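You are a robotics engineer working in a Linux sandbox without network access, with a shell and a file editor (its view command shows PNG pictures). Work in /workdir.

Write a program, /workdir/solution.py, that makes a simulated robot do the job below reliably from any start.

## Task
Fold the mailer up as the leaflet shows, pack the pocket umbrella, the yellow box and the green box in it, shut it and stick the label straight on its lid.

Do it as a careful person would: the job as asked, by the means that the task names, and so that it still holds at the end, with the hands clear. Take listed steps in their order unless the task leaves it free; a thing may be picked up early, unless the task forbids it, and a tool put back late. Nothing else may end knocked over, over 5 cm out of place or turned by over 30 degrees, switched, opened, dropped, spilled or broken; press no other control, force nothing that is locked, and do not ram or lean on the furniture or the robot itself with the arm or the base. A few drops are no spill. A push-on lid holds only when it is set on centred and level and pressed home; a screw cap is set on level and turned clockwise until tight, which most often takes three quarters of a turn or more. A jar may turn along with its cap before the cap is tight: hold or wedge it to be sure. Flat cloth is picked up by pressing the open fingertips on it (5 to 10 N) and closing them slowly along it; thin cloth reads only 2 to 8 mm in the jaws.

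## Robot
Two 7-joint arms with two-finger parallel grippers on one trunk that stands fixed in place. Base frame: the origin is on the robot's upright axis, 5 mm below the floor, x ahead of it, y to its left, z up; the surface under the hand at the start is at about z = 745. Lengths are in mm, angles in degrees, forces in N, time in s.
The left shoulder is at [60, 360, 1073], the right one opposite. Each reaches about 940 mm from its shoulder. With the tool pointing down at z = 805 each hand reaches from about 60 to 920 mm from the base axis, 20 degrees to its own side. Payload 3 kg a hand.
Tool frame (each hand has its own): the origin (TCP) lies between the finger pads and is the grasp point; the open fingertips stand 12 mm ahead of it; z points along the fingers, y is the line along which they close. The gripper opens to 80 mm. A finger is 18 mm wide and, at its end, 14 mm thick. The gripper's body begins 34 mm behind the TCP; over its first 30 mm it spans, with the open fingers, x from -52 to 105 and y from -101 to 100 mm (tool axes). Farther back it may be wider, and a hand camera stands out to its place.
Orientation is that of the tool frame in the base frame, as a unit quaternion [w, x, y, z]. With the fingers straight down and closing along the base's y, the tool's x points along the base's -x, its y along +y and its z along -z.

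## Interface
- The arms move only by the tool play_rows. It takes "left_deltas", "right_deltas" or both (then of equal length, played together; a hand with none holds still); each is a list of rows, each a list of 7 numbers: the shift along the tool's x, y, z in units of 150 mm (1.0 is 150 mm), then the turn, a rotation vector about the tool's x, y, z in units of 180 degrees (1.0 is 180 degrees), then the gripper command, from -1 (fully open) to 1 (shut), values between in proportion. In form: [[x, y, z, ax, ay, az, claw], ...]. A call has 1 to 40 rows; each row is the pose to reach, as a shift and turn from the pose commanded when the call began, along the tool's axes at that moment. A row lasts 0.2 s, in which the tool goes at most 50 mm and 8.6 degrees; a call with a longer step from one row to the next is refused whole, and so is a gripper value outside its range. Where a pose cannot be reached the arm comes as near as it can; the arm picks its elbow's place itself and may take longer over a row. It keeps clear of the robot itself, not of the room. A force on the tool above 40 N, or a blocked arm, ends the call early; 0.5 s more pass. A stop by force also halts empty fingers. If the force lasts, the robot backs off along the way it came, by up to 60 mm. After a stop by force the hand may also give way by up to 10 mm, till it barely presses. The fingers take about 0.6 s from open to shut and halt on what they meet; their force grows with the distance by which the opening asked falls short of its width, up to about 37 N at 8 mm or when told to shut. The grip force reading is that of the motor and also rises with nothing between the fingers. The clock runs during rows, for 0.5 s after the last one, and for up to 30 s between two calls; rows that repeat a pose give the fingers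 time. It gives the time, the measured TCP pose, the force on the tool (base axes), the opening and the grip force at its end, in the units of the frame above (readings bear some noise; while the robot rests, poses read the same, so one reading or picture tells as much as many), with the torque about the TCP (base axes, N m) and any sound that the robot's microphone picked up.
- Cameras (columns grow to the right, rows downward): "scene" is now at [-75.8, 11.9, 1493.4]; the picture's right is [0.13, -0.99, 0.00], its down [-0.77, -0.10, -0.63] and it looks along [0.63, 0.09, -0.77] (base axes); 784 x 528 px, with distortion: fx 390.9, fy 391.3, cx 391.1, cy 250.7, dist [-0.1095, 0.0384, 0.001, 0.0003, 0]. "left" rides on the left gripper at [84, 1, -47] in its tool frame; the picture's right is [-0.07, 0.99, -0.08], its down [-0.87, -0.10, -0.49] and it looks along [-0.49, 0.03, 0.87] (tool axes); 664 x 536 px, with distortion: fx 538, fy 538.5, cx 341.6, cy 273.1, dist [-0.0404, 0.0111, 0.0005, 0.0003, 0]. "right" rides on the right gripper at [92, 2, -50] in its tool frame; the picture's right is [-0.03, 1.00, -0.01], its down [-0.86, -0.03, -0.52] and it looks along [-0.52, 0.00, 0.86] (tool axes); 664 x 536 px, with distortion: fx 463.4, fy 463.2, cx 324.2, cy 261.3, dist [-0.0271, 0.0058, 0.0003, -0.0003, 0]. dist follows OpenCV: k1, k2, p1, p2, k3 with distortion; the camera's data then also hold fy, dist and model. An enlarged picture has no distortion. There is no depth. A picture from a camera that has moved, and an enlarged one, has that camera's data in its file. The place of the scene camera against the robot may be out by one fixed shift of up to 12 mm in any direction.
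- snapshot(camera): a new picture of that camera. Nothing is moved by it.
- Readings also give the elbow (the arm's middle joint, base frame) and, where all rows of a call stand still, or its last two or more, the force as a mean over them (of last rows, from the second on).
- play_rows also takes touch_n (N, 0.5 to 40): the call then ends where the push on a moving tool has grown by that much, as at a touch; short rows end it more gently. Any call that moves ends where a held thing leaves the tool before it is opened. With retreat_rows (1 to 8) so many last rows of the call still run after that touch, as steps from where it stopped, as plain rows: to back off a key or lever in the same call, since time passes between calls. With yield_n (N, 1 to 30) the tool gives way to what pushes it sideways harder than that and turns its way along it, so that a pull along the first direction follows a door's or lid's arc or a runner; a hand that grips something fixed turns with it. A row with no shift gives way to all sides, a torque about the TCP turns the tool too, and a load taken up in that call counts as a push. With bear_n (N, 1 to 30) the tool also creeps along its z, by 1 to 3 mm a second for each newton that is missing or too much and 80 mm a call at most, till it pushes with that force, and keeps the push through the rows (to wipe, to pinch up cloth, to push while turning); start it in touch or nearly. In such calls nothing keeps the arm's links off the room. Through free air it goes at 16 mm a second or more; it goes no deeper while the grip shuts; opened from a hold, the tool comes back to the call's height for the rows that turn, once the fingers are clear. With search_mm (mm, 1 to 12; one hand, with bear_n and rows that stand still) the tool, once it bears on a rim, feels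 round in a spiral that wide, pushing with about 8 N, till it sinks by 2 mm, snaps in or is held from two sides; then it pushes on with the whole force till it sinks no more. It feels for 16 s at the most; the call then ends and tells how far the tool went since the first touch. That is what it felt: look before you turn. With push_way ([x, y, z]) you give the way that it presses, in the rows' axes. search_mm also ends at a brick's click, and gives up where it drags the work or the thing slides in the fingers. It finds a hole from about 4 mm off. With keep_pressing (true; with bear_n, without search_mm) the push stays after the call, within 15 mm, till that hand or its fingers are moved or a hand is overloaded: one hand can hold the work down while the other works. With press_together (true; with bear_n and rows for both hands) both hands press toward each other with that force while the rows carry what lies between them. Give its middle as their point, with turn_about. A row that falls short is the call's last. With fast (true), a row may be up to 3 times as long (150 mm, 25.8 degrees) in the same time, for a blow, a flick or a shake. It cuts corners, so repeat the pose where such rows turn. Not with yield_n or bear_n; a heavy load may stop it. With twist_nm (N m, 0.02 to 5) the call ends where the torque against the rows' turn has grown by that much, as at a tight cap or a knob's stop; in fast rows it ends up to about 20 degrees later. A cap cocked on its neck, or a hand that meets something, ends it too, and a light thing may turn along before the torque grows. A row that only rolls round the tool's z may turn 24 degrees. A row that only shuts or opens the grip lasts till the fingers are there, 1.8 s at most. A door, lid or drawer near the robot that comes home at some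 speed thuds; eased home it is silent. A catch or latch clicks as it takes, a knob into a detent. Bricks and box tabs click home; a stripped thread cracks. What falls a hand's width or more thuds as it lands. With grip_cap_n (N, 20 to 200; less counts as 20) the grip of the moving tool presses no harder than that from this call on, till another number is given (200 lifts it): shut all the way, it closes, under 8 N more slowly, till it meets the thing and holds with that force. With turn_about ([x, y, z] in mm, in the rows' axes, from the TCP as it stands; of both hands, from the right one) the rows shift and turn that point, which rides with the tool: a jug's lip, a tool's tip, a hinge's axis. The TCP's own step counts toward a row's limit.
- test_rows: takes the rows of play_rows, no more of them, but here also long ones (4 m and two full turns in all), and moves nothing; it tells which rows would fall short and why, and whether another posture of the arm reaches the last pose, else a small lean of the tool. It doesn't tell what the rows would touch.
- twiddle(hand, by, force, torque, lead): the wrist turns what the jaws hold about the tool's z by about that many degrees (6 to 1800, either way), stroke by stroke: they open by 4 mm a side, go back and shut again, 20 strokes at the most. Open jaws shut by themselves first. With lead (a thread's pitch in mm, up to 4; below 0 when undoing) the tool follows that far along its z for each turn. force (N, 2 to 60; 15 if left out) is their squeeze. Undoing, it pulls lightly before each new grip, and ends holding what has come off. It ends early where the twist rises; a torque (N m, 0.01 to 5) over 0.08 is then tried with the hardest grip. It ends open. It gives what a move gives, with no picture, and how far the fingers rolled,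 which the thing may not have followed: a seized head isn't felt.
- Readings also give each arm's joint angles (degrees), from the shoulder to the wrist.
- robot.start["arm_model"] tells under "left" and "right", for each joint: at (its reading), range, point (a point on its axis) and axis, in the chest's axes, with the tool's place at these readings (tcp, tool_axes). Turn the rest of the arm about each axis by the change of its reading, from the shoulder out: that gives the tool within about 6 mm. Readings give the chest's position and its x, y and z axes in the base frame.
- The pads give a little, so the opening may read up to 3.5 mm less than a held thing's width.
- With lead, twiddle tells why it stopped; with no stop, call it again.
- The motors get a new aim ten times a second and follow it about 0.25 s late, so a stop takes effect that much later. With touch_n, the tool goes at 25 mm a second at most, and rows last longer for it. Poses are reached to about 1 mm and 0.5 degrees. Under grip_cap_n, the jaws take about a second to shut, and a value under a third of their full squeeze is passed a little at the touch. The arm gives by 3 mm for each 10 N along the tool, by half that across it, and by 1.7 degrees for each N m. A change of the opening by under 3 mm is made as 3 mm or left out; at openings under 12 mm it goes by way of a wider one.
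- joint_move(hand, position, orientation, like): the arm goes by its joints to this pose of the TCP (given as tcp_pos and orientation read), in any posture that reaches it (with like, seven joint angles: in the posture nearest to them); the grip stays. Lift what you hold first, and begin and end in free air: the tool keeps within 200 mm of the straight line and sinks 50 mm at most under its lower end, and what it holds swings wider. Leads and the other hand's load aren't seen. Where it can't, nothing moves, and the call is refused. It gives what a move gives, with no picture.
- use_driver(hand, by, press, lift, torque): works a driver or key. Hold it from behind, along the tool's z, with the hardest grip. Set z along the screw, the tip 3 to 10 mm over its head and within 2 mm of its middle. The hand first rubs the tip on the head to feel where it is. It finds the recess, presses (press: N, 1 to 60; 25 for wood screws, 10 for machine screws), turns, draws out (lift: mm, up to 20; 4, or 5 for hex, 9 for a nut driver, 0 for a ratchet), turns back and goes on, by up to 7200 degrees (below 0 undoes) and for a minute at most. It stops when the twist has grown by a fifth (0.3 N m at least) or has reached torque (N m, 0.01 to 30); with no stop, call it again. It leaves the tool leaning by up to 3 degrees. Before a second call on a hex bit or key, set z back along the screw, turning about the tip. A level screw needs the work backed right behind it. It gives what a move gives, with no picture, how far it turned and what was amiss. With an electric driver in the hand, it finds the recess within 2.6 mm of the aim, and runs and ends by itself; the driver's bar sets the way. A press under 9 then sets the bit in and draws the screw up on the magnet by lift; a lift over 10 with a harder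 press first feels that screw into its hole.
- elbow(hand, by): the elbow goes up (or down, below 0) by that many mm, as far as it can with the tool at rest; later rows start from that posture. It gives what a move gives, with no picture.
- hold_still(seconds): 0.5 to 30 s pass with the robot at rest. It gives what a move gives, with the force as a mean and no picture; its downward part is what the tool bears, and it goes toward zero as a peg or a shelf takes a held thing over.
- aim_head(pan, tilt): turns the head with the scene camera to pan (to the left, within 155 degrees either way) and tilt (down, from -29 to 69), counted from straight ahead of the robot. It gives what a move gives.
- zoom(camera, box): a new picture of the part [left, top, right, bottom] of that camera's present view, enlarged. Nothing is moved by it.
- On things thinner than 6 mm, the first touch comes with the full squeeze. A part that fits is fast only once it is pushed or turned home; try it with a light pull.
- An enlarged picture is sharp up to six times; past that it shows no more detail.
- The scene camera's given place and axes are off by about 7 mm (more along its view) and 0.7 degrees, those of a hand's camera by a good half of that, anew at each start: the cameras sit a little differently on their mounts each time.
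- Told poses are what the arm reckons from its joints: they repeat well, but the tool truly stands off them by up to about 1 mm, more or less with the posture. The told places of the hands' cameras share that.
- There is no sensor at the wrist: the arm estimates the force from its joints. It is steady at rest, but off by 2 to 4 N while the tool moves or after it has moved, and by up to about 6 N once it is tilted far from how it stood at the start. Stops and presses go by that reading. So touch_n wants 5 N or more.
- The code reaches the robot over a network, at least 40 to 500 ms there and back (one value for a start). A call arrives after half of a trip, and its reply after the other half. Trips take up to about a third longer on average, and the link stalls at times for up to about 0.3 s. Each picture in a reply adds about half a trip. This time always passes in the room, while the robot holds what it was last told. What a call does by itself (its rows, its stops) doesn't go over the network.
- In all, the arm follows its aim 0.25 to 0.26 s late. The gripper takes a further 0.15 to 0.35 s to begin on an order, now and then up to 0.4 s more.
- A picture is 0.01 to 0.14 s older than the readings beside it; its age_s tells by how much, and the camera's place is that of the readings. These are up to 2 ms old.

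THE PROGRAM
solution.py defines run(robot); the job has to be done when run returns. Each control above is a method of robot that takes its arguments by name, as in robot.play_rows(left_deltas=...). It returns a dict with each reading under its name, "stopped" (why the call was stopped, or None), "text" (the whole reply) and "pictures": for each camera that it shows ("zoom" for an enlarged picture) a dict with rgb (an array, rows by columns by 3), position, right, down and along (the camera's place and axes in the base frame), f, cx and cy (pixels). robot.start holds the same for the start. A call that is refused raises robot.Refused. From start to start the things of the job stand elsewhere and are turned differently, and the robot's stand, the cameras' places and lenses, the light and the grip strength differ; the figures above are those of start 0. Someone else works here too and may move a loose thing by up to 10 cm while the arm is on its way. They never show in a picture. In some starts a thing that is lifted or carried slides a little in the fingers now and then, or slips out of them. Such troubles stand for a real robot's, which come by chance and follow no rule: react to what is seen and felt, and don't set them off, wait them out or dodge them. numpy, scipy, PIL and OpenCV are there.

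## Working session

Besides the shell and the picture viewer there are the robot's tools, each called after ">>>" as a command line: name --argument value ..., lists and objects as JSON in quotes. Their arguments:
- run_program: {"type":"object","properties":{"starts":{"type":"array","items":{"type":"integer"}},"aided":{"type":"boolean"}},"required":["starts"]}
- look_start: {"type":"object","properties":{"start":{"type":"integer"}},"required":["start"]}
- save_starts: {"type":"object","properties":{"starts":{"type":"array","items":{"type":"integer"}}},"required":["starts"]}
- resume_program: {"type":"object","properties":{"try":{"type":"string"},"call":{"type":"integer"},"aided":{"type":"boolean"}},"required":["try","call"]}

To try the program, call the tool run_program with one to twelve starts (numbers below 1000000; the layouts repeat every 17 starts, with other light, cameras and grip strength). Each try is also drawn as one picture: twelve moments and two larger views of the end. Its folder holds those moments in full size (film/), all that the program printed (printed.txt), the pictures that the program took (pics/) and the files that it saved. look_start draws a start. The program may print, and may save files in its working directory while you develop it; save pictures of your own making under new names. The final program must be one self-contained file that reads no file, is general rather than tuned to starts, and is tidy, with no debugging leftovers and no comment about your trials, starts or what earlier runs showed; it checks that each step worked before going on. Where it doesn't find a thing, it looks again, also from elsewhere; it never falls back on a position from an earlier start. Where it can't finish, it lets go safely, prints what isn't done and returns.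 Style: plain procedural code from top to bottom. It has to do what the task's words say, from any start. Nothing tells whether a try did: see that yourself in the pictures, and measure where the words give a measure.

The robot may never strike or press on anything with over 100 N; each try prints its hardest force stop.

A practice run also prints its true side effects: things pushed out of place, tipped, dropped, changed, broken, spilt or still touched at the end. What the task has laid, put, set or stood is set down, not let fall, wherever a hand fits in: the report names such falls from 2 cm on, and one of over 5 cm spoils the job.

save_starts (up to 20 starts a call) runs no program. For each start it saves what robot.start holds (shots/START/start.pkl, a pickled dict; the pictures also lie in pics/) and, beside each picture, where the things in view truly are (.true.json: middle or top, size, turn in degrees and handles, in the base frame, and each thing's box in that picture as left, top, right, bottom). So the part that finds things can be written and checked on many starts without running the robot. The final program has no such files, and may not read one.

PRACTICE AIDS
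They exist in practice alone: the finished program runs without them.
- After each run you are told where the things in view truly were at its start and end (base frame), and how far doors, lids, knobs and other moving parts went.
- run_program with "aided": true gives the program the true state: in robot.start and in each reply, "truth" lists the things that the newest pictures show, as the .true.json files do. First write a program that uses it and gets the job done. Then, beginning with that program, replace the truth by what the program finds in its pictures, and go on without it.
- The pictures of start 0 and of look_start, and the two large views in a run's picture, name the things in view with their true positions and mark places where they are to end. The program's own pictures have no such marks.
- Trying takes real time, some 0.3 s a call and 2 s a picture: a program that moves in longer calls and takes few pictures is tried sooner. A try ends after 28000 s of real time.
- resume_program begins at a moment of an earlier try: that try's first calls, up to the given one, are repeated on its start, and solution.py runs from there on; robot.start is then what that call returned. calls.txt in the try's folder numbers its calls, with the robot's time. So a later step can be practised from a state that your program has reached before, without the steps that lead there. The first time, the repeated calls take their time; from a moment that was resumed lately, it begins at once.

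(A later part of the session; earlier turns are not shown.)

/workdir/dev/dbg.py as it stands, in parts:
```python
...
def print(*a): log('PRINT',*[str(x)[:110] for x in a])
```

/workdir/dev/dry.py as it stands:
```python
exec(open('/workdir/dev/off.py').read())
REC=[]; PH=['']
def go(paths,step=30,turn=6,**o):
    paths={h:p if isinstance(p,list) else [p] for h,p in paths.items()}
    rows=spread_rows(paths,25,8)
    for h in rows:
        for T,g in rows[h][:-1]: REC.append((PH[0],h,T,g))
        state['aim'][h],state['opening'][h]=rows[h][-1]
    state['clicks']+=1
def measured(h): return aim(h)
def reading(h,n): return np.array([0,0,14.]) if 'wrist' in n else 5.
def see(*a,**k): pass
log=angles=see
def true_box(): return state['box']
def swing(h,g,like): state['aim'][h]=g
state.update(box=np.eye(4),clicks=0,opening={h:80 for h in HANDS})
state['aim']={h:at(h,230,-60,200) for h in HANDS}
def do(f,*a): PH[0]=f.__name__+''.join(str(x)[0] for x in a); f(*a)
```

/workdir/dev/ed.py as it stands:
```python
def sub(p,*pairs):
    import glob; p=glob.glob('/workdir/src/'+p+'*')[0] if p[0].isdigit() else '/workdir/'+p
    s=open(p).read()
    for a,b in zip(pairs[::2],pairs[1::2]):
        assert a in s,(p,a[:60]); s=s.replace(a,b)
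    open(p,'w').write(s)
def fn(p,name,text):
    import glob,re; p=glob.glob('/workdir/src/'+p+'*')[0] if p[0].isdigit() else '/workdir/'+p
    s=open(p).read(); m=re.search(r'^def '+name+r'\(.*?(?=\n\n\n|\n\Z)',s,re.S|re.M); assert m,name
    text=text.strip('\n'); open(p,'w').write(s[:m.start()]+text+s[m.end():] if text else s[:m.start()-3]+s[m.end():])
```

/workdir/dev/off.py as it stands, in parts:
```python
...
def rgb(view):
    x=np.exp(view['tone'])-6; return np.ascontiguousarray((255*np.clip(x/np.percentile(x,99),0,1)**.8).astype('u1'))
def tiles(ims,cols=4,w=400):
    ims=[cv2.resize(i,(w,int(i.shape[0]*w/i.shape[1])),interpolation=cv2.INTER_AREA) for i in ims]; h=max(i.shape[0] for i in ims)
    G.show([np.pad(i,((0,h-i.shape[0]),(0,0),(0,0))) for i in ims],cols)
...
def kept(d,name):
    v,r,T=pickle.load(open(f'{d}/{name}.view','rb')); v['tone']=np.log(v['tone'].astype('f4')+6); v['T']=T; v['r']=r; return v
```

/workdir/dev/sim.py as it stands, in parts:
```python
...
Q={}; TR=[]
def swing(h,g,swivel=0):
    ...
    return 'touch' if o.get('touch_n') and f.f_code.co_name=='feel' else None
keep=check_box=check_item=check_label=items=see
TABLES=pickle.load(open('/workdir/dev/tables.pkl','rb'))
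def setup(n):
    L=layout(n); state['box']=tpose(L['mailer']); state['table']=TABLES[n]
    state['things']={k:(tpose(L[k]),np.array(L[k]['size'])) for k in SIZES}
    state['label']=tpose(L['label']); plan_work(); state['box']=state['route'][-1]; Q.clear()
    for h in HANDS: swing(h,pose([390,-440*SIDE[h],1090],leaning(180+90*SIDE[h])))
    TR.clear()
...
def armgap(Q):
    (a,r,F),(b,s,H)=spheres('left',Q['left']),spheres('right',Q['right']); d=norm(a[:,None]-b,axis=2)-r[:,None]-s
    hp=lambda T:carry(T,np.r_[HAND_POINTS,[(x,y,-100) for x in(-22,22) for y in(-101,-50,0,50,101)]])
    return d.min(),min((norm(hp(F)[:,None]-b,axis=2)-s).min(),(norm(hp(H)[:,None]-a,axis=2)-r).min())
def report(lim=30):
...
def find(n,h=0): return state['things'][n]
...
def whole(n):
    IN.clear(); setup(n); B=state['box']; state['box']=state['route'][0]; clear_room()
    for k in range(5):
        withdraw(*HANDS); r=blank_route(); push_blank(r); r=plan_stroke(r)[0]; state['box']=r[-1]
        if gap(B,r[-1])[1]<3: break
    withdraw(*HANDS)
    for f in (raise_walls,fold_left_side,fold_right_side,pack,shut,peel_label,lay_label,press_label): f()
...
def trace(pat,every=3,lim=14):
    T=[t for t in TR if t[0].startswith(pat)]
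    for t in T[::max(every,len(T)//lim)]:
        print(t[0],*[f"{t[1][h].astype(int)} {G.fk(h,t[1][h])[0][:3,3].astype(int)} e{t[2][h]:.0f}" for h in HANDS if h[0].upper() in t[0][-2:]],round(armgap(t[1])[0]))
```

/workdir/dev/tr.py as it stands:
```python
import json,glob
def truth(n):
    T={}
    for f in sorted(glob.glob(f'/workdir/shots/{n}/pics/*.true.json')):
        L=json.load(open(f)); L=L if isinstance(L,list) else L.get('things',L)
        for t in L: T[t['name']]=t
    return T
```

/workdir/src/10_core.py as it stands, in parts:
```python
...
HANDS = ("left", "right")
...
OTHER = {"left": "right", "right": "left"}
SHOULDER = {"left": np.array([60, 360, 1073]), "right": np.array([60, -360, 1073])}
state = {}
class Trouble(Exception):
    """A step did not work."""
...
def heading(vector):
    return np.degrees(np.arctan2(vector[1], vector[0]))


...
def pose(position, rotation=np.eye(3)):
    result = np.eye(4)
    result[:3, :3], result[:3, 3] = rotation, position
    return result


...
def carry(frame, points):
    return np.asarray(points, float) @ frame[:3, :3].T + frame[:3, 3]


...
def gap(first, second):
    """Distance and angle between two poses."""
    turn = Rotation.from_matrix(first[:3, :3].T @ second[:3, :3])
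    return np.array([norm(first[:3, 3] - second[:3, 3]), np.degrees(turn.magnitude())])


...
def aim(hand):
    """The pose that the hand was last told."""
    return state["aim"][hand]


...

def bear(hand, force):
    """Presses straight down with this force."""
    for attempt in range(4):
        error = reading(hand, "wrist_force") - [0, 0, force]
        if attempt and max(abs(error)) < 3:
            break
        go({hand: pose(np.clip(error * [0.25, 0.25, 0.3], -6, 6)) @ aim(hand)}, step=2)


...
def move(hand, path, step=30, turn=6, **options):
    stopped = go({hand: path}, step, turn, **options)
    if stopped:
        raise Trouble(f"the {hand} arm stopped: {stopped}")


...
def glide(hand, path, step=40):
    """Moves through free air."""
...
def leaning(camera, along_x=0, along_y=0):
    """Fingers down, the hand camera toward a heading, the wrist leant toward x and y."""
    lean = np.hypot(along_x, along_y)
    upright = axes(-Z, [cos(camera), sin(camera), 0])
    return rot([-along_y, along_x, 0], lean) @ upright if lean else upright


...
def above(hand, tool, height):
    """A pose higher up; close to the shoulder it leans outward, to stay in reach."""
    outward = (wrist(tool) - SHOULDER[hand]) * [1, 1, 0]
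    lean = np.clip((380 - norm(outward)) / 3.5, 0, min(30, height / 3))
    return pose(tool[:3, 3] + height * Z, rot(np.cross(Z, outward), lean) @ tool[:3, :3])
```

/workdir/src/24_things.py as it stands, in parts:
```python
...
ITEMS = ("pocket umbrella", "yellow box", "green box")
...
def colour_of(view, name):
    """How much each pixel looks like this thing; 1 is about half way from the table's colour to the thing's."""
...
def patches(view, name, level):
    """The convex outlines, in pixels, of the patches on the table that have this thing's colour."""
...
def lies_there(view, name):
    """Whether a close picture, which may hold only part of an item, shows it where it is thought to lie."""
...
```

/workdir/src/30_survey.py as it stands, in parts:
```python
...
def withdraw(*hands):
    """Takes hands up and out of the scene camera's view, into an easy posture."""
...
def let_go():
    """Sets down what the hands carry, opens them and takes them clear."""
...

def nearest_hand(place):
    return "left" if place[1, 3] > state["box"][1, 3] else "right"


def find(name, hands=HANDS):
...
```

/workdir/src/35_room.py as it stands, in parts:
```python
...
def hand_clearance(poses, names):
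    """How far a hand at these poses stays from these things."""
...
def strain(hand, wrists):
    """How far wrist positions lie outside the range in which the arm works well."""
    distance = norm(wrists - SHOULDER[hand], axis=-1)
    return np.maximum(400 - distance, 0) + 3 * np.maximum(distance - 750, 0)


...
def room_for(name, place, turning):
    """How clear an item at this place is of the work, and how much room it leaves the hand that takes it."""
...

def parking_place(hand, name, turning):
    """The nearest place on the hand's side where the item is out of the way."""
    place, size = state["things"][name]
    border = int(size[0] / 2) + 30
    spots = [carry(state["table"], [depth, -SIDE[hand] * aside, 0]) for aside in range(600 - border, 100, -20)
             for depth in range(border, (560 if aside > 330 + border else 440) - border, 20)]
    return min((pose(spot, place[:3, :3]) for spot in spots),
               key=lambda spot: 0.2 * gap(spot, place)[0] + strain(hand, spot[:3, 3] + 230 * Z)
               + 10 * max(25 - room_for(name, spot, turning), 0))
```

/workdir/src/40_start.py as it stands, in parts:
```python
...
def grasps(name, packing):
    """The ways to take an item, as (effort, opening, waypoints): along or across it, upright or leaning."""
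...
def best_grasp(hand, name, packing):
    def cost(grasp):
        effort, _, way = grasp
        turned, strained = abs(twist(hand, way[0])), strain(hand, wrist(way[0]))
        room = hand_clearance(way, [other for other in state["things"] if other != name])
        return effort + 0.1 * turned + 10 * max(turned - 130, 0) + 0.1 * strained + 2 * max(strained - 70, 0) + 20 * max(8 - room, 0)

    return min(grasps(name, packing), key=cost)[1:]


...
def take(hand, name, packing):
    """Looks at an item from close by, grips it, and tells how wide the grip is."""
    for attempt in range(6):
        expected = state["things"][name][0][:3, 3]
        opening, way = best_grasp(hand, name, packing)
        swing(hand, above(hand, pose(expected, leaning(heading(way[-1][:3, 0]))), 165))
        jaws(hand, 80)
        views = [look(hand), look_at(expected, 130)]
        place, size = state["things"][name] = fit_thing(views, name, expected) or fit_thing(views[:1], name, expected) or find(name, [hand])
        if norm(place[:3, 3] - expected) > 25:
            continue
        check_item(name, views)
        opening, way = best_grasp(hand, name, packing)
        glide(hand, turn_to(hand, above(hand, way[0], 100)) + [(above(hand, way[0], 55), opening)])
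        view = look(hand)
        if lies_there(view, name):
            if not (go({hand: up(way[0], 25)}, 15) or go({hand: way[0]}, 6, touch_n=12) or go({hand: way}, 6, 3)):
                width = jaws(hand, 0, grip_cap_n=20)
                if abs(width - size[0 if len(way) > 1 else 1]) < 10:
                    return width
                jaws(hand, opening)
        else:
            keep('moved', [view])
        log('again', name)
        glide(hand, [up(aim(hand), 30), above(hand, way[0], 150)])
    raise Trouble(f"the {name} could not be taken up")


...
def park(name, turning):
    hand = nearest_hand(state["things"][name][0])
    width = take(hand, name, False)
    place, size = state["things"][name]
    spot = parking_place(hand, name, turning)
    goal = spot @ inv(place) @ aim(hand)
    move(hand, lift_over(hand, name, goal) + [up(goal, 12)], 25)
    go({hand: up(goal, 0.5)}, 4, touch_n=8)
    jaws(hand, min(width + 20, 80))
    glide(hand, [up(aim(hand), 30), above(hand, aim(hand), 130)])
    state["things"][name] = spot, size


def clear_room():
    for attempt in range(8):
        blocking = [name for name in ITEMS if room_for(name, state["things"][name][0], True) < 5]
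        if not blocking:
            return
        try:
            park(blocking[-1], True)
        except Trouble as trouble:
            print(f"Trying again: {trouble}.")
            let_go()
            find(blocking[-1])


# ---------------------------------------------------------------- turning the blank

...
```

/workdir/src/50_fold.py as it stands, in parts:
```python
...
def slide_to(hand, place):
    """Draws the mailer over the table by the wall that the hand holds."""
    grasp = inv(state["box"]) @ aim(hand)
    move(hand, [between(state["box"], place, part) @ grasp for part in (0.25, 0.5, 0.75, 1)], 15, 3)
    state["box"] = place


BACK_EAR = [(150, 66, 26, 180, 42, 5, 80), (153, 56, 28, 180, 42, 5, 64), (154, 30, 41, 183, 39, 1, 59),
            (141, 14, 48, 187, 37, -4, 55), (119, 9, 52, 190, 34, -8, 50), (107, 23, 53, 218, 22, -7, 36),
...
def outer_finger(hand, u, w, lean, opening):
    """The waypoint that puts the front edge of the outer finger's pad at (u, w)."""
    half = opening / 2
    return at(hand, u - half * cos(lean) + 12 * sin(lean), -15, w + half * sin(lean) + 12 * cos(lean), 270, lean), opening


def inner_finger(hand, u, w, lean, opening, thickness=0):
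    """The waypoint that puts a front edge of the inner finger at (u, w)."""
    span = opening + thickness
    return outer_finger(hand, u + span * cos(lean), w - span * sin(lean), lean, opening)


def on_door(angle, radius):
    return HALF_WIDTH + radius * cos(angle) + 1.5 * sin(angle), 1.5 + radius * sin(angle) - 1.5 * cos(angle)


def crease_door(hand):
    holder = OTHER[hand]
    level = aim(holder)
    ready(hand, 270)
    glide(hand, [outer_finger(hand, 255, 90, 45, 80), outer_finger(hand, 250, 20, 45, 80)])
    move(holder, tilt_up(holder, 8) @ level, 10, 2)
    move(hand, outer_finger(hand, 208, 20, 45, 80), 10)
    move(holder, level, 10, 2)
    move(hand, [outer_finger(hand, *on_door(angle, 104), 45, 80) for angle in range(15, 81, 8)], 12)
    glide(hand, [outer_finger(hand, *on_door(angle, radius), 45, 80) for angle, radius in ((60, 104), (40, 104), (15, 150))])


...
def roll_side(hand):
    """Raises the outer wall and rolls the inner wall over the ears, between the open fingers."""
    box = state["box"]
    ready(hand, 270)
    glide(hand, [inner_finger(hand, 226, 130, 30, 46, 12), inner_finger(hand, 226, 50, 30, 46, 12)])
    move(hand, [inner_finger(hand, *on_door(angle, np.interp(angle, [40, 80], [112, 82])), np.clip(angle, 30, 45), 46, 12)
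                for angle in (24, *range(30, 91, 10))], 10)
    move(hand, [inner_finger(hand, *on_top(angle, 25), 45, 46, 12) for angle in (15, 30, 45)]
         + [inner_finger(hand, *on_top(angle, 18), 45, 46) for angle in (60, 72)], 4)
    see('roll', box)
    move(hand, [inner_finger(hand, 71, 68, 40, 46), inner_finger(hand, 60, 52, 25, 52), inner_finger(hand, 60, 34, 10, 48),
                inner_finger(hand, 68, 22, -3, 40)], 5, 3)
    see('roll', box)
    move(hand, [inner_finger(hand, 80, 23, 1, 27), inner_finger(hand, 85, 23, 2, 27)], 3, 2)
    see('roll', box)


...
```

```bash
cd /workdir; W=260 dev/lg
```

```text
/workdir/runs/110_start10
#30 cal [408.  47. -74.] 0 err [-0.3  1.9  0.4  1. ]
[39 survey] #43 green  err [0.7 0.9] 1.5 [-7.3 -2.   8.1]
again green box
again green box
 #68 take r e[16.1  4. ] F[ 0 -1  1] g67.8[ 69 -28 -62 173 -56  46  75] out of reach ["right hand out of reach, approached as far as the arm can: row 6 (row 6: the arm would meet the robot's body; short by 17.0 mm and 4.0 degrees)"]
PRINT Trying again: the right arm stopped: out of reach.
again green box
 #94 take r e[41.6 10.8] F[0 0 1] g73.9[ 42 -24 -30 173 -30  48  54] out of reach ['right hand out of reach, approached as far as the arm can: row 5 (row 5: joint 4 at its end (1 is at the shoulder); short by 20.0 mm and 5.0 degrees)']
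PRINT Trying again: the right arm stopped: out of reach.
 #108 take r e[42.1 11.1] F[ 0 -1  0] g73.9[ 41 -23 -28 173 -29  48  54] out of reach ['right hand out of reach, approached as far as the arm can: row 5 (row 5: joint 4 at its end (1 is at the shoulder); short by 20.0 mm and 5.0 degrees)']
PRINT Trying again: the right arm stopped: out of reach.
 #122 take r e[40.8 10.7] F[ 1 -1  1] g73.9[ 46 -25 -36 173 -33  49  56] out of reach ['right hand out of reach, approached as far as the arm can: row 5 (row 5: joint 4 at its end (1 is at the shoulder); short by 18.0 mm and 5.0 degrees)']
PRINT Trying again: the right arm stopped: out of reach.
 #136 take r e[42.3 11.2] F[0 0 0] g73.9[ 41 -23 -28 173 -29  48  54] out of reach ['right hand out of reach, approached as far as the arm can: row 5 (row 5: joint 4 at its end (1 is at the shoulder); short by 20.0 mm and 5.0 degrees)']
PRINT Trying again: the right arm stopped: out of reach.
 #150 take r e[40.5 10.7] F[ 0 -1  1] g73.9[ 46 -25 -36 173 -33  49  56] out of reach ['right hand out of reach, approached as far as the arm can: row 5 (row 5: joint 4 at its end (1 is at the shoulder); short by 18.0 mm and 5.0 degrees)']
PRINT Trying again: the right arm stopped: out of reach.
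 #164 take r e[42.2 10.9] F[1 1 0] g73.9[ 41 -23 -29 173 -29  48  53] out of reach ['right hand out of reach, approached as far as the arm can: row 5 (row 5: joint 4 at its end (1 is at the shoulder); short by 20.0 mm and 5.0 degrees)']
PRINT Trying again: the right arm stopped: out of reach.
 #178 take r e[40.7 10.3] F[0 0 2] g73.9[ 49 -26 -38 173 -35  50  58] out of reach ['right hand out of reach, approached as far as the arm can: row 5 (row 5: joint 4 at its end (1 is at the shoulder); short by 18.0 mm and 5.0 degrees)']
PRINT Trying again: the right arm stopped: out of reach.
[187 clear_room] #190 blank [408.  47. -74.] 0.89 err [-0.2  1.8  0.4  0.9]
#202 blank [368.  66. -94.] 0.9 err [-0.   1.5  0.4  0. ]
[202 turn_blank] [218 raise_walls]  #229 crease_door l e[5.3 0.9] F[ 2  2 -3] g80.1[  8  18  -7 141  77  47 -62] stopped in row 9 (left hand): force at 149 N (the  
EXC Trouble('the left arm stopped: stopped in row 9 (left hand): the force on the tool passed its limit at 149 N (the readings are from after the stop); the commanded pose is now the measured one') [('run', 1669), ('steps', 1652), ('fold_left_side', 1239), ('c
#231 pic 02exc beL=83.1 feL=81.1 ('at', [1, 0, 0], 0)
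/workdir/runs/110_start11
#30 cal [469. 167.  -2.] 0 err [1.7 0.6 1.3 0.4]
[51 survey] [81 clear_room] #86 blank [469. 167.  -2.] 0.92 err [1.9 0.8 1.3 0.4]
#98 blank [380. 158. -60.] 0.89 err [ 0.7  1.3  1.3 -0.1]
#110 blank [342. 124. -81.] 0.82 err [1.  2.2 1.3 0.7]
#122 blank [342. 123. -83.] 0.78 err [0.6 2.1 1.3 0. ]
#134 blank [340. 130. -86.] 0.82 err [0.4 1.6 1.3 0.2]
[134 turn_blank] [148 raise_walls]  #154 fold_ears l e[10.4 11. ] F[0 2 0] g15.7[ 48  26 -31 137  54  21 -26] out of reach ['left hand out of reach, approached as far as the arm can: row 15 (row 15: the arm would meet the other arm; short by 5.0 mm and 5.0 deg
EXC Trouble('the left arm stopped: out of reach') [('run', 1669), ('steps', 1652), ('fold_left_side', 1238), ('fold_ears', 1123), ('move', 202)]
#156 pic 01exc b=48.6 beL=149.2 ('at', [1, -1, 0], 0)
/workdir/runs/110_start3
#30 cal [ 486.   46. -107.] 0 err [-0.7  0.6  1.   0.2]
[39 survey] [67 clear_room] #72 blank [ 486.   47. -107.] 0.93 err [-0.9  0.7  1.   0.2]
#84 blank [426.  66. -85.] 0.9 err [-0.7  0.5  1.  -0.1]
[84 turn_blank] [100 raise_walls] #137 pic 01straddle H1L=20.1 beR=86.5 ('at', [2, 1, 0], 0)
[159 fold_left_side] [193 fold_right_side]   items pocket [-1. 24. 16.] y4 t0 yellow [ 46. -29.  15.] y-1 t0 green  [-45. -28.  16.] y0 t0
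[268 pack] #306 pic 09fork wL=95.4 lid=-23.4 wR=97.4 flap=55.8 ('at', [1, 0, 0], 0)
#308 pic 10lower wL=88.5 lid=75.3 wR=88.5 ('at', [1, -5, -1], 0)
#320 pic 12tuck b=91.0 wL=87.9 lid=55.1 wR=87.9 flap=115.1 ('at', [1, 1, 0], 0)
#322 pic 13tuck b=91.3 wL=88.4 lid=72.7 wR=88.4 flap=103.1 ('at', [0, 1, 0], 0)
#327 pic 14press b=91.1 wL=88.9 lid=91.1 wR=88.9 flap=88.5 ('at', [0, 0, 0], 0)
#335 locate [518.  62. -89.] 0.53 err [-0.7  0.2  1.   0.1]
[335 shut] #341 label on box [336.8  99.1  75.  -19. ] 0 [816.0, 817.0] 0.9 err [-0.4 -0.3  2.3  0. ]
[346 peel_label] #351 label on box [20.   1.7 93.  -0. ] 42 [811.0, 856.0]
[361 lay_label] #362 label on box [25.   2.6 59.   1. ] 2 [798.0, 803.0] 1.0 err [-1.5  1.6  2.  -1.3]
#392 label on box [25.1  3.6 59.   1. ] 2 [798.0, 802.0]
[394 press_label] 
/workdir/runs/110_start6
#30 cal [529. -35. -24.] 0 err [0.7 1.4 0.8 0.8]
[39 survey] #57 yellow err [-1.1  1.8] 1.0 [-6.  -1.9  8.4]
#71 pocket err [-7.6 -0.2] 0.9 [-2.2 -7.   0.6]
[81 clear_room] #86 blank [529. -35. -24.] 0.93 err [0.7 1.6 0.8 0.8]
 #94 withdraw l e[158.9  30.1] F[ 0  0 -2] g0.0[  -7    5   19  173  -54    1 -106] r e[126.3   0.4] F[0 1 1] g0.0[ 44  19 -11 136   9  24  17] out of reach ['left hand out of reach, approached as far as the arm can: row 1 (row 1: joint 4 at its end (1 is at t
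#98 blank [370.  52. -74.] 0.9 err [ 1.1 -0.9  0.8  1.2]
#110 blank [380.  66. -79.] 0.91 err [ 1.8 -1.5  0.8  1.1]
[110 turn_blank] [125 raise_walls] #162 pic 03straddle H1L=18.9 feR=83.0 ('at', [1, 0, 0], 0)
 #170 roll_side l e[19.8  2.5] F[0 0 2] g46.0[  6  20   7 136  75  40 -54] stopped in row 10 (left hand): force at 44 N (the  
EXC Trouble('the left arm stopped: stopped in row 10 (left hand): the force on the tool passed its limit at 44 N (the readings are from after the stop); the commanded pose is now the measured one') [('run', 1669), ('steps', 1652), ('fold_left_side', 1249), ('r
#171 pic 05exc b=68.5 f=78.5 beL=80.9 feL=80.2 H3L=79.8 H1L=42.1 H2L=17.1 feR=100.9 ('at', [14, 3, -1], 0)
/workdir/runs/110_start7
#30 cal [498.  30.  42.] 0 err [-0.6  0.4 -0.1 -0.2]
[39 survey] [67 clear_room] #72 blank [498.  30.  42.] 0.92 err [-0.4  0.3 -0.1 -0.2]
#84 blank [516.  19.  -2.] 0.93 err [-0.5  0.3 -0.1 -0.1]
#97 blank [420.  72. -89.] 0.91 err [ 0.1  0.2 -0.1 -0.4]
[97 turn_blank] [113 raise_walls] #150 pic 01straddle f=87.7 feL=80.6 H1L=23.9 ('at', [2, 2, 0], 0)
[172 fold_left_side] [205 fold_right_side]   items pocket [-1.6 24.  16. ] y4 t0 yellow [ 45.5 -27.8  14. ] y0 t0 green  [-46.4 -25.2  15. ] y0 t0
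[280 pack] #318 pic 09fork wL=97.0 lid=-23.4 wR=95.8 flap=55.5 ('at', [-1, -1, 0], 0)
#320 pic 10lower wL=88.5 wR=88.5 ('at', [-1, -5, 0], 0)
#332 pic 12tuck b=91.0 wL=87.9 lid=55.1 wR=87.9 flap=112.4 ('at', [0, 2, 0], 0)
#334 pic 13tuck b=91.3 wL=88.4 lid=72.8 wR=88.4 flap=101.4 ('at', [0, 2, 0], 0)
#339 pic 14press wL=88.9 lid=91.3 flap=88.2 ('at', [-1, 1, 0], 0)
[345 shut] #351 label on box [335.7  72.3  75.  -31. ] 0 [820.0, 822.0] 0.9 err [ 0.2 -1.5  2.2 -0.5]
[356 peel_label] #361 label on box [19.1  2.3 92.   0. ] 42 [815.0, 861.0]
[371 lay_label] #372 label on box [25.1  2.1 59.   1. ] 2 [803.0, 807.0] 1.0 err [-1.7  1.2  0.9 -1.2]
#402 label on box [25.1  2.1 59.   1. ] 2 [803.0, 807.0]
[404 press_label] 
/workdir/runs/110_start9
#32 cal [426.  68. -73.] 0 err [-0.2 -0.1 -0.1 -0.5]
[41 survey] [83 clear_room] #88 blank [426.  68. -73.] 0.87 err [-0.3  0.1 -0.1 -0.6]
#100 blank [392.  68. -91.] 0.85 err [-0.2 -0.1 -0.1 -0.2]
#112 blank [388.  68. -91.] 0.88 err [-0.5 -0.2 -0.1 -0.2]
[112 turn_blank] [126 raise_walls] #163 pic 01straddle beL=82.1 H1L=25.5 ('at', [1, -1, 0], 0)
[186 fold_left_side] [218 fold_right_side] #232 pocket err [-3.5 -4.3] 0.2 [-3.6 -6.6  2.5]
again pocket umbrella
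#239 pocket err [-3.5 -4.3] 0.2 [-3.7 -6.5  2.5]
again pocket umbrella
#246 pocket err [-3.3 -4.3] 0.2 [-3.6 -6.6  2.4]
again pocket umbrella
#253 pocket err [-3.4 -4.3] 0.3 [-3.7 -6.5  2.5]
again pocket umbrella
#260 pocket err [-3.6 -4.4] 0.1 [-3.7 -6.6  2.7]
again pocket umbrella
#267 pocket err [-3.4 -4.2] 0.2 [-3.6 -6.7  2.4]
again pocket umbrella
PRINT Trying again: the pocket umbrella could not be taken up.
#289 pocket err [-3.4 -4.3] 0.2 [-3.7 -6.6  2.5]
again pocket umbrella
#296 pocket err [-3.5 -4.4] 0.3 [-3.7 -6.8  2.6]
again pocket umbrella
#303 pocket err [-3.5 -4.3] 0.2 [-3.7 -6.7  2.6]
again pocket umbrella
#310 pocket err [-3.4 -4.2] 0.3 [-3.7 -6.7  2.5]
again pocket umbrella
#317 pocket err [-3.6 -4.4] 0.2 [-3.7 -6.8  2.7]
again pocket umbrella
#324 pocket err [-3.5 -4.3] 0.2 [-3.7 -6.7  2.6]
again pocket umbrella
PRINT Trying again: the pocket umbrella could not be taken up.
#346 pocket err [-3.4 -4.3] 0.2 [-3.6 -6.6  2.5]
again pocket umbrella
#353 pocket err [-3.6 -4.4] 0.2 [-3.8 -6.6  2.6]
again pocket umbrella
#360 pocket err [-3.4 -4.3] 0.2 [-3.6 -6.6  2.5]
again pocket umbrella
#367 pocket err [-3.5 -4.3] 0.1 [-3.5 -6.9  2.5]
again pocket umbrella
#374 pocket err [-3.4 -4.3] 0.2 [-3.7 -6.5  2.5]
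again pocket umbrella
#381 pocket err [-3.3 -4.2] 0.2 [-3.6 -6.6  2.4]
again pocket umbrella
PRINT Trying again: the pocket umbrella could not be taken up.
#403 pocket err [-3.4 -4.3] 0.3 [-3.6 -6.7  2.5]
again pocket umbrella
#410 pocket err [-3.4 -4.3] 0.2 [-3.6 -6.7  2.4]
again pocket umbrella
#417 pocket err [-3.4 -4.3] 0.3 [-3.6 -6.6  2.5]
again pocket umbrella
#424 pocket err [-3.4 -4.3] 0.3 [-3.6 -6.6  2.5]
again pocket umbrella
#431 pocket err [-3.6 -4.4] 0.3 [-3.7 -6.8  2.7]
again pocket umbrella
#438 pocket err [-3.6 -4.4] 0.2 [-3.7 -6.7  2.7]
again pocket umbrella
PRINT Trying again: the pocket umbrella could not be taken up.
#460 pocket err [-3.4 -4.3] 0.2 [-3.6 -6.6  2.4]
again pocket umbrella
#467 pocket err [-3.3 -4.2] 0.2 [-3.5 -6.7  2.4]
again pocket umbrella
#474 pocket err [-3.5 -4.4] 0.3 [-3.7 -6.9  2.7]
again pocket umbrella
#481 pocket err [-3.3 -4.2] 0.2 [-3.7 -6.4  2.3]
again pocket umbrella
#488 pocket err [-3.5 -4.3] 0.2 [-3.6 -6.8  2.6]
again pocket umbrella
#495 pocket err [-3.4 -4.3] 0.2 [-3.7 -6.6  2.5]
again pocket umbrella
PRINT Trying again: the pocket umbrella could not be taken up.
#517 pocket err [-3.5 -4.3] 0.3 [-3.7 -6.5  2.5]
again pocket umbrella
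#524 pocket err [-3.4 -4.3] 0.3 [-3.6 -6.7  2.5]
again pocket umbrella
#531 pocket err [-3.5 -4.4] 0.2 [-3.7 -6.6  2.6]
again pocket umbrella
#538 pocket err [-3.5 -4.4] 0.2 [-3.7 -6.9  2.7]
again pocket umbrella
#545 pocket err [-3.5 -4.4] 0.2 [-3.6 -6.5  2.5]
again pocket umbrella
#552 pocket err [-3.6 -4.3] 0.3 [-3.8 -6.7  2.6]
again pocket umbrella
PRINT Trying again: the pocket umbrella could not be taken up.
#574 pocket err [-3.4 -4.3] 0.3 [-3.6 -6.7  2.5]
again pocket umbrella
#581 pocket err [-3.6 -4.4] 0.2 [-3.7 -6.7  2.7]
again pocket umbrella
#588 pocket err [-3.6 -4.4] 0.2 [-3.7 -6.7  2.6]
again pocket umbrella
#595 pocket err [-3.6 -4.4] 0.1 [-3.8 -6.5  2.7]
again pocket umbrella
#602 pocket err [-3.4 -4.3] 0.2 [-3.6 -6.6  2.5]
again pocket umbrella
#609 pocket err [-3.6 -4.4] 0.2 [-3.7 -6.8  2.7]
again pocket umbrella
PRINT Trying again: the pocket umbrella could not be taken up.
#631 pocket err [-3.5 -4.3] 0.2 [-3.7 -6.7  2.6]
again pocket umbrella
#638 pocket err [-3.6 -4.4] 0.2 [-3.7 -6.7  2.7]
again pocket umbrella
#645 pocket err [-3.5 -4.3] 0.2 [-3.7 -6.8  2.6]
again pocket umbrella
#652 pocket err [-3.5 -4.3] 0.3 [-3.6 -6.7  2.5]
again pocket umbrella
#659 pocket err [-3.4 -4.3] 0.3 [-3.6 -6.6  2.5]
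again pocket umbrella
#666 pocket err [-3.5 -4.3] 0.3 [-3.7 -6.6  2.5]
again pocket umbrella
PRINT Trying again: the pocket umbrella could not be taken up.
#688 pocket err [-3.5 -4.3] 0.2 [-3.7 -6.8  2.6]
again pocket umbrella
#695 pocket err [-3.3 -4.2] 0.3 [-3.6 -6.7  2.4]
again pocket umbrella
#702 pocket err [-3.4 -4.3] 0.3 [-3.6 -6.7  2.5]
again pocket umbrella
#709 pocket err [-3.5 -4.3] 0.2 [-3.7 -6.6  2.5]
again pocket umbrella
#716 pocket err [-3.5 -4.4] 0.3 [-3.7 -6.6  2.6]
again pocket umbrella
#723 pocket err [-3.3 -4.2] 0.3 [-3.6 -6.7  2.4]
again pocket umbrella
PRINT Trying again: the pocket umbrella could not be taken up.
EXC Trouble('the pocket umbrella could not be packed') [('run', 1669), ('steps', 1652), ('pack', 1331)]
#734 pic 120exc  ('at', [0, 1, -1], 0)
```

```bash
cd /workdir; sed -n '225,231p' runs/110_start10/calls.txt | cut -c1-300; sed -n '160,171p' runs/110_start6/calls.txt | cut -c1-300; ls runs/110_start6 runs/110_start10; ls runs/110_start9 | head -12; cat dev/mont.py
```

```text
225 390.3 s play_rows
226 395.2 s play_rows
227 397.1 s play_rows
228 399.0 s joint_move
229 401.5 s play_rows
230 401.6 s snapshot
231 402.4 s zoom
160 320.4 s play_rows
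161 320.5 s snapshot
162 320.6 s zoom
163 321.9 s play_rows
164 323.2 s play_rows
165 325.4 s play_rows
166 325.5 s zoom
167 328.8 s joint_move
168 330.7 s play_rows
169 335.1 s play_rows
170 337.6 s play_rows
171 337.7 s zoom
runs/110_start10:
01green0.png
01green0.view
01green1.png
01green1.view
02exc0.png
02exc0.view
calls.txt
clear_room.state
film
film.png
log.txt
pics
printed.txt
raise_walls.state
solution.py
survey.state
turn_blank.state

runs/110_start6:
01yello0.png
01yello0.view
01yello1.png
01yello1.view
02pocke0.png
02pocke0.view
02pocke1.png
02pocke1.view
03straddle0.png
03straddle0.view
04upright0.png
04upright0.view
05exc0.png
05exc0.view
calls.txt
clear_room.state
film
film.png
log.txt
pics
printed.txt
raise_walls.state
solution.py
survey.state
turn_blank.state
01straddle0.png
01straddle0.view
02upright0.png
02upright0.view
03locate0.png
03locate0.view
04pocke0.png
04pocke0.view
04pocke1.png
04pocke1.view
05moved0.png
05moved0.view
#!/usr/bin/env python3
import sys,glob,os
from PIL import Image,ImageDraw
import numpy as np
# usage: mont.py [-r run] [-c cols] [-w width] names...
a=sys.argv[1:]; run=sorted(glob.glob('/workdir/runs/*'),key=os.path.getmtime)[-1]; cols=3; w=520
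while a and a[0][0]=='-':
    if a[0]=='-r': run=sorted(glob.glob('/workdir/runs/'+a[1]+'*'))[0]
    if a[0]=='-c': cols=int(a[1])
    if a[0]=='-w': w=int(a[1])
    a=a[2:]
fs=[f for n in a for f in sorted(glob.glob(n if n.startswith('/') else f'{run}/{n}.png'))]
if not fs: Image.new("RGB",(8,8)).save("/workdir/pics/v.png"); sys.exit("no pictures")
ims=[Image.open(f).convert('RGB') for f in fs]; ims=[i.resize((w,int(i.height*w/i.width)),Image.LANCZOS) for i in ims]
h=max(i.height for i in ims); cols=min(cols,len(ims)); W=Image.new('RGB',(w*cols,h*((len(ims)+cols-1)//cols)))
for k,(i,f) in enumerate(zip(ims,fs)):
    x=np.asarray(i).astype(float); x=255*np.clip(x/np.percentile(x,99.5),0,1)**0.8; i=Image.fromarray(x.astype('uint8'))
    ImageDraw.Draw(i).text((4,4),os.path.basename(f)[:-4],fill=(255,255,0)); W.paste(i,(w*(k%cols),h*(k//cols)))
W.save('/workdir/pics/v.png'); print(run,len(fs))
```

```bash
cd /workdir; R=/workdir/runs/110_start; dev/mont.py -c 3 -w 480 ${R}10/02exc0.png ${R}10/01green0.png ${R}9/05moved0.png ${R}6/03straddle0.png ${R}6/04upright0.png ${R}6/05exc0.png
```

```text
/workdir/runs/110_start9 6
```

View /workdir/pics/v.png

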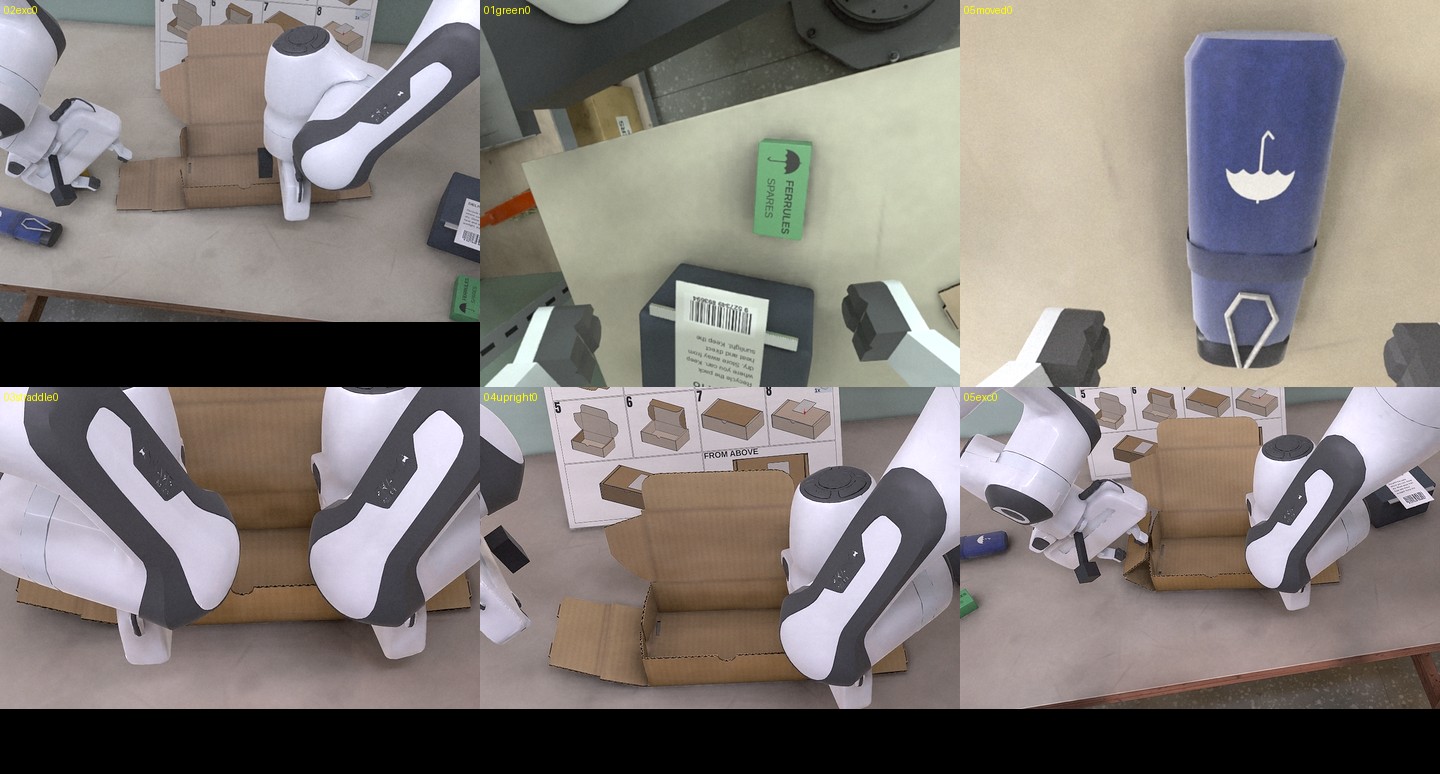

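```bash
cd /workdir/dev; cat > t36.py <<'E'
exec(open('sim.py').read())
v=kept('/workdir/runs/110_start11','01exc0'); q={h:np.array(v['r'][h+'_joint angles']) for h in HANDS}; print(q,armgap(q))
whole(11); trace('fold_earsL',2); print([t[1]['right'] for t in TR if t[0]=='fold_earsL'][0])
E
python3 t36.py; cat > t37.py <<'E'
exec(open('off.py').read())
v=kept('/workdir/runs/110_start9','05moved0'); state.update(v['state']); n='pocket umbrella'
w=kept('/workdir/runs/110_start9','04pocke0'); x=kept('/workdir/runs/110_start9','04pocke1')
ims=[]
for a in (v,w,x):
    c=colour_of(a,n); im=rgb(a)
    for h in patches(a,n,.8): cv2.polylines(im,[h],True,(255,0,0),1)
    ims+=[im,cv2.applyColorMap(np.clip(c*80,0,255).astype('u1'),cv2.COLORMAP_JET)[...,::-1]]
print(state['tint'])
tiles(ims,6,240)
E
python3 t37.py
```

```text
{'left': array([ 48. ,  26.9, -31.8, 137.5,  54.2,  21.5, -26.7]), 'right': array([ 21.2,  42.3,  34.3, 112.3, -38.4,  37.4,   0.2])} (np.float64(13.546588916694233), np.float64(79.30432745635068))
fold_earsL [-11   2   0 144   6  36  28] [498 442 894] e0 208
fold_earsL [-13  16   0 127  25  55  33] [542 416 869] e0 249
fold_earsL [-16  29   2 117  38  63  39] [574 386 831] e0 271
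fold_earsL [-13  35   6 118  43  54  37] [564 333 767] e0 222
fold_earsL [-15  20  13 140  61  34  11] [503 312 793] e0 135
fold_earsL [ -9  20  15 141  52  21  -3] [515 298 794] e0 87
fold_earsL [  2  21   8 142  29  12  -2] [532 277 793] e0 50
fold_earsL [ 19  19  -6 143   7  12   1] [529 261 802] e0 37
fold_earsL [ 16   5  -7 149   1  25 -12] [491 295 860] e0 75
fold_earsL [ 13   0  -8 159   0  20 -45] [438 323 852] e0 98
fold_earsL [ 12  -5 -11 169  -4  16 -77] [385 350 843] e0 120
fold_earsL [  10   10   -5  166   15    3 -100] [389 357 785] e0 124
fold_earsL [ 20  13  -7 157  12   8 -89] [433 294 784] e0 64
fold_earsL [ 31   1 -17 160   1  18 -77] [424 273 841] e0 45
[ 39.9  36.2  15.  114.6 -17.2  31.3 -13. ]
{'scene': array([ 0.1,  0. , -0.1], dtype=float32), 'left': array([ 0.1,  0. , -0.1], dtype=float32), 'right': array([ 0.1, -0. , -0.1], dtype=float32)}
```

View /workdir/pics/v.png

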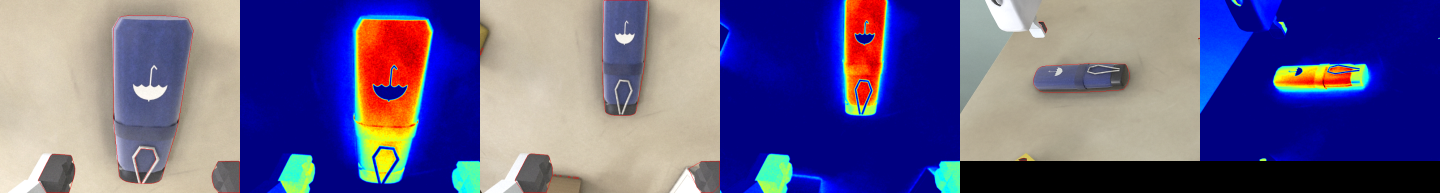

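```bash
cd /workdir/dev; python3 - <<'E'
exec(open('/workdir/dev/ed.py').read())
# elbow reset
sub('10','''def bear(hand, force):''','''def raise_elbow(hand):
    state["readings"] = state["robot"].elbow(hand=hand, by=150)


def bear(hand, force):''')
sub('50','''    state["box"] = place

''','''    state["box"] = place
    raise_elbow(hand)

''')
sub('dev/sim.py','keep=check_box=','''def raise_elbow(h):
    q=Q[h]
    for k in range(25): q,e=G.ik(h,aim(h),q-0.3*q[2]*np.eye(7)[2],30)
    Q[h]=q
keep=check_box=''')
# door
sub('50','''    glide(hand, [inner_finger(hand, 226, 130, 30, 46, 12), inner_finger(hand, 226, 50, 30, 46, 12)])
    move(hand, [inner_finger(hand, *on_door(angle, np.interp(angle, [40, 80], [112, 82])), np.clip(angle, 30, 45), 46, 12)
                for angle in (24, *range(30, 91, 10))], 10)
''','''    glide(hand, [inner_finger(hand, 230, w, 30, 16, 12) for w in (130, 65)])
    move(hand, [inner_finger(hand, 230, 32, 30, 16, 12)]
         + [inner_finger(hand, *on_door(angle, np.interp(angle, [40, 80], [112, 82])), np.clip(angle, 30, 45), min(angle, 46), 12)
            for angle in (16, *range(30, 91, 10))], 10)
''','''outer_finger(hand, 250, 20, 45, 80)])
''','''outer_finger(hand, 250, 60, 45, 80)])
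    move(hand, outer_finger(hand, 250, 20, 45, 80), 10)
''')
# hands for items
fn('30','nearest_hand','''
def hand_for(place):
    """The hand on a place's side of the mailer, unless the place lies too close to its shoulder."""
    hand = "left" if place[1, 3] > state["box"][1, 3] else "right"
    return hand if norm((place[:3, 3] - SHOULDER[hand])[:2]) > 285 else OTHER[hand]
''')
sub('40','nearest_hand','hand_for'); sub('60','nearest_hand','hand_for')
fn('35','parking_place','''
def parking_place(hand, name, turning):
    """The nearest place where the item is out of the way, and easy to take later."""
    place, size = state["things"][name]
    border = int(size[0] / 2) + 30
    spots = [carry(state["table"], [depth, side * aside, 0]) for side in (-1, 1) for aside in range(600 - border, 100, -20)
             for depth in range(border, (560 if aside > 330 + border else 440) - border, 20)]
    return min((pose(spot, place[:3, :3]) for spot in spots),
               key=lambda spot: 0.2 * gap(spot, place)[0] + 10 * max(25 - room_for(name, spot, turning), 0)
               + max(strain(taker, spot[:3, 3] + 230 * Z) for taker in (hand, hand_for(spot))))
''')
fn('40','clear_room','''
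def clear_room():
    for attempt in range(7):
        blocking = [name for name in ITEMS if room_for(name, state["things"][name][0], True) < 5]
        if not blocking:
            return
        try:
            park(blocking[-1], True)
        except Trouble as trouble:
            print(f"Trying again: {trouble}.")
            let_go()
            find(blocking[-1])
    raise Trouble(f"the {blocking[-1]} could not be moved out of the way")
''')
sub('40','''    for attempt in range(6):
        expected''','''    for attempt in range(4):
        expected''','''        swing(hand, above(hand, pose(expected, leaning(heading(way[-1][:3, 0]))), 165))''','''        swing(hand, above(hand, pose(expected, leaning(heading(way[-1][:3, 0]))) @ pose(35 * X), 165))''',
'''        if norm(place[:3, 3] - expected) > 25:
            continue''','''        moved = norm(place[:3, 3] - expected)
        if moved > 25:
            continue''','if lies_there(view, name):','if lies_there(view, name) or (attempt > 1 and moved < 3):')
E
cat > t38.py <<'E'
exec(open('sim.py').read())
_park=park
def park(n,t):
    p=state['things'][n][0]; h=hand_for(p); TR.clear(); o,w=best_grasp(h,n,False); c=hand_clearance(w,[k for k in state['things'] if k!=n]); _park(n,t); q=state['things'][n][0]
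    print('  ',n[:5],h[0],p[:2,3].astype(int),int(norm((p[:3,3]-SHOULDER[h])[:2])),'->',q[:2,3].astype(int),hand_for(q)[0],int(norm((q[:3,3]-SHOULDER[hand_for(q)])[:2])),'clr',int(c),'room',int(room_for(n,q,t)),report(36) or '')
for n in [int(a) for a in sys.argv[1:]] or range(17):
    setup(n); print(n); state['box']=state['route'][0]; clear_room()
E
python3 t38.py | tr '\n' ' ' | sed 's/ \([0-9]\+\)    /\n\1 /g'
```

```text
0    green l [476 403] 418 -> [534 469] l 487 clr 50 room
26  yello r [ 503 -313] 445 -> [ 498 -424] r 442 clr 44 room 35 
1 pocke l [644 210] 602 -> [802 375] l 742 clr 50 room 25 
2 green r [ 438 -290] 384 -> [ 425 -536] r 405 clr 12 room
26  yello l [541 294] 485 -> [470 437] l 418 clr 42 room 25 
3 green r [ 474 -385] 414 -> [ 479 -442] r 427 clr 16 room
28  pocke l [605 329] 545 -> [496 515] l 463 clr 5 room 27 
4 green l [441 425] 386 -> [426 505] l 394 clr 50 room
28  yello r [ 433 -137] 434 -> [ 378 -226] r 345 clr 13 room
26  pocke l [662 352] 602 -> [644 465] l 594 clr 50 room 24 
5 green r [ 586 -468] 536 -> [ 553 -512] r 516 clr 50 room
28  yello l [490 294] 435 -> [488 441] l 435 clr 50 room
37  pocke l [637 312] 578 -> [714 380] l 654 clr 50 room 29 
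6 green l [449 327] 390 -> [442 477] l 400 clr 26 room
30  yello r [ 526 -251] 478 -> [ 448 -424] r 393 clr 22 room
24  pocke l [555 336] 495 -> [580 495] l 537 clr 50 room 32 
7 green r [ 442 -216] 408 -> [ 438 -471] r 394 clr 50 room
30  yello l [635 287] 579 -> [714 458] l 662 clr 24 room 28 
8 green r [ 353 -289] 301 -> [ 431 -399] r 373 clr 50 room
24  yello r [290 270] 670 -> [271 364] r 755 clr 50 room 35 {'parkR hgap': 8}    pocke l [516 371] 456 -> [549 447] l 497 clr 50 room 25 {'swingL gap': 28, 'takeL gap': 21, 'takeL hgap': 1, 'parkL gap': 23, 'parkL hgap': 1}
9 green r [ 464 -199] 434 -> [ 439 -292] r 385 clr 36 room
31  yello l [426 417] 370 -> [429 525] l 404 clr 50 room
26  pocke l [650 374] 590 -> [613 518] l 575 clr 50 room 29 
10 green l [ 302 -269] 673 -> [664 360] l 604 clr 14 room
30  yello l [516 348] 456 -> [546 438] l 493 clr 50 room 27 
11 green r [323 -83] 381 -> [ 743 -196] r 702 clr 37 room
37  pocke l [529 591] 522 -> [568 644] l 582 clr 50 room 28 
12 green r [ 447 -356] 387 -> [ 794 -415] r 736 clr 5 room
42  yello l [574 222] 532 -> [707 345] l 647 clr 50 room
25  pocke l [554 376] 494 -> [554 470] l 506 clr 50 room 27 
13 green l [634 238] 586 -> [632 398] l 574 clr 50 room 25 
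14 green l [483 343] 423 -> [443 396] l 385 clr 50 room
26  yello r [ 376 -401] 318 -> [ 397 -578] r 402 clr 11 room
30  pocke l [711 260] 658 -> [720 381] l 661 clr 50 room 25 
15 green l [427 300] 371 -> [434 403] l 376 clr 50 room
26  yello r [ 611 -193] 575 -> [ 487 -448] r 436 clr 29 room 36 
16 green l [513 198] 481 -> [661 363] l 601 clr 27 room
32  yello r [ 476 -403] 418 -> [ 442 -468] r 397 clr 25 room
30  pocke l [548 335] 488 -> [689 488] l 642 clr 25 room 26  
```

```bash
cd /workdir/dev; python3 - <<'E'
exec(open('/workdir/dev/ed.py').read())
fn('30','hand_for','''
def nearest_hand(place):
    return "left" if place[1, 3] > state["box"][1, 3] else "right"
''')
sub('60','hand_for','nearest_hand'); sub('35','hand_for','nearest_hand')
sub('40','''    def cost(grasp):
        effort, _, way = grasp
''','''    def cost(effort, way):
''','''    return min(grasps(name, packing), key=cost)[1:]''','''    return min(((cost(effort, way), opening, way) for effort, opening, way in grasps(name, packing)), key=lambda grasp: grasp[0])''',
'opening, way = best_grasp','_, opening, way = best_grasp',
'''    hand = hand_for(state["things"][name][0])
''','''    hand = nearest_hand(state["things"][name][0])
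    if turning and best_grasp(hand, name, False)[0] > best_grasp(OTHER[hand], name, False)[0] + 45:
        hand = OTHER[hand]
    withdraw(OTHER[hand])
''')
E
cat > t38.py <<'E'
exec(open('sim.py').read())
_park=park
def park(n,t):
    p=state['things'][n][0]; h=nearest_hand(p); TR.clear(); c=[int(best_grasp(k,n,False)[0]) for k in (h,OTHER[h])]; _park(n,t); q=state['things'][n][0]
    if c[0]>25 or report(36): print(N,n[:5],h[0],p[:2,3].astype(int),int(norm((p[:3,3]-SHOULDER[h])[:2])),c,'->',q[:2,3].astype(int),int(norm((q[:3,3]-SHOULDER[nearest_hand(q)])[:2])),report(36) or '')
for N in [int(a) for a in sys.argv[1:]] or range(17):
    setup(N); state['box']=state['route'][0]; clear_room()
E
python3 t38.py; ls /workdir/runs/110_start10/pics | sed -n '20,40p' | tr '\n' ' '; sed -n '39,68p' /workdir/runs/110_start10/calls.txt | tr '\n' ';'
```

```text
3 pocke l [605 329] 545 [65, 208] -> [496 515] 463 
8 green r [ 353 -289] 301 [27, 7] -> [ 431 -399] 373 
8 yello l [290 270] 246 [26, 0] -> [419 499] 385 {'takeL lj4': 5}
10 green r [ 302 -269] 258 [211, 24] -> [664 360] 604 
12 green r [ 447 -356] 387 [117, 114] -> [ 794 -415] 736 
14 yello r [ 376 -401] 318 [36, 47] -> [ 397 -578] 402 
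024_right.png 026_right.json 026_right.png 029_right.json 029_right.png 036_scene.json 036_scene.png 037_left.json 037_left.png 038_right.json 038_right.png 039_scene.json 039_scene.png 040_zoom.json 040_zoom.png 041_scene.json 041_scene.png 042_zoom.json 042_zoom.png 043_scene.json 043_scene.png 39 67.8 s zoom;40 72.3 s joint_move;41 74.2 s play_rows;42 74.3 s snapshot;43 74.5 s zoom;44 77.3 s play_rows;45 77.5 s snapshot;46 79.2 s play_rows;47 81.1 s play_rows;48 82.2 s play_rows;49 85.6 s play_rows;50 87.3 s play_rows;51 88.9 s play_rows;52 90.1 s joint_move;53 91.5 s play_rows;54 91.7 s snapshot;55 91.9 s zoom;56 94.3 s play_rows;57 94.5 s snapshot;58 96.2 s play_rows;59 98.1 s play_rows;60 99.2 s play_rows;61 102.6 s play_rows;62 104.3 s play_rows;63 106.0 s play_rows;64 107.2 s joint_move;65 108.6 s play_rows;66 108.8 s snapshot;67 109.0 s zoom;68 111.7 s play_rows;
```

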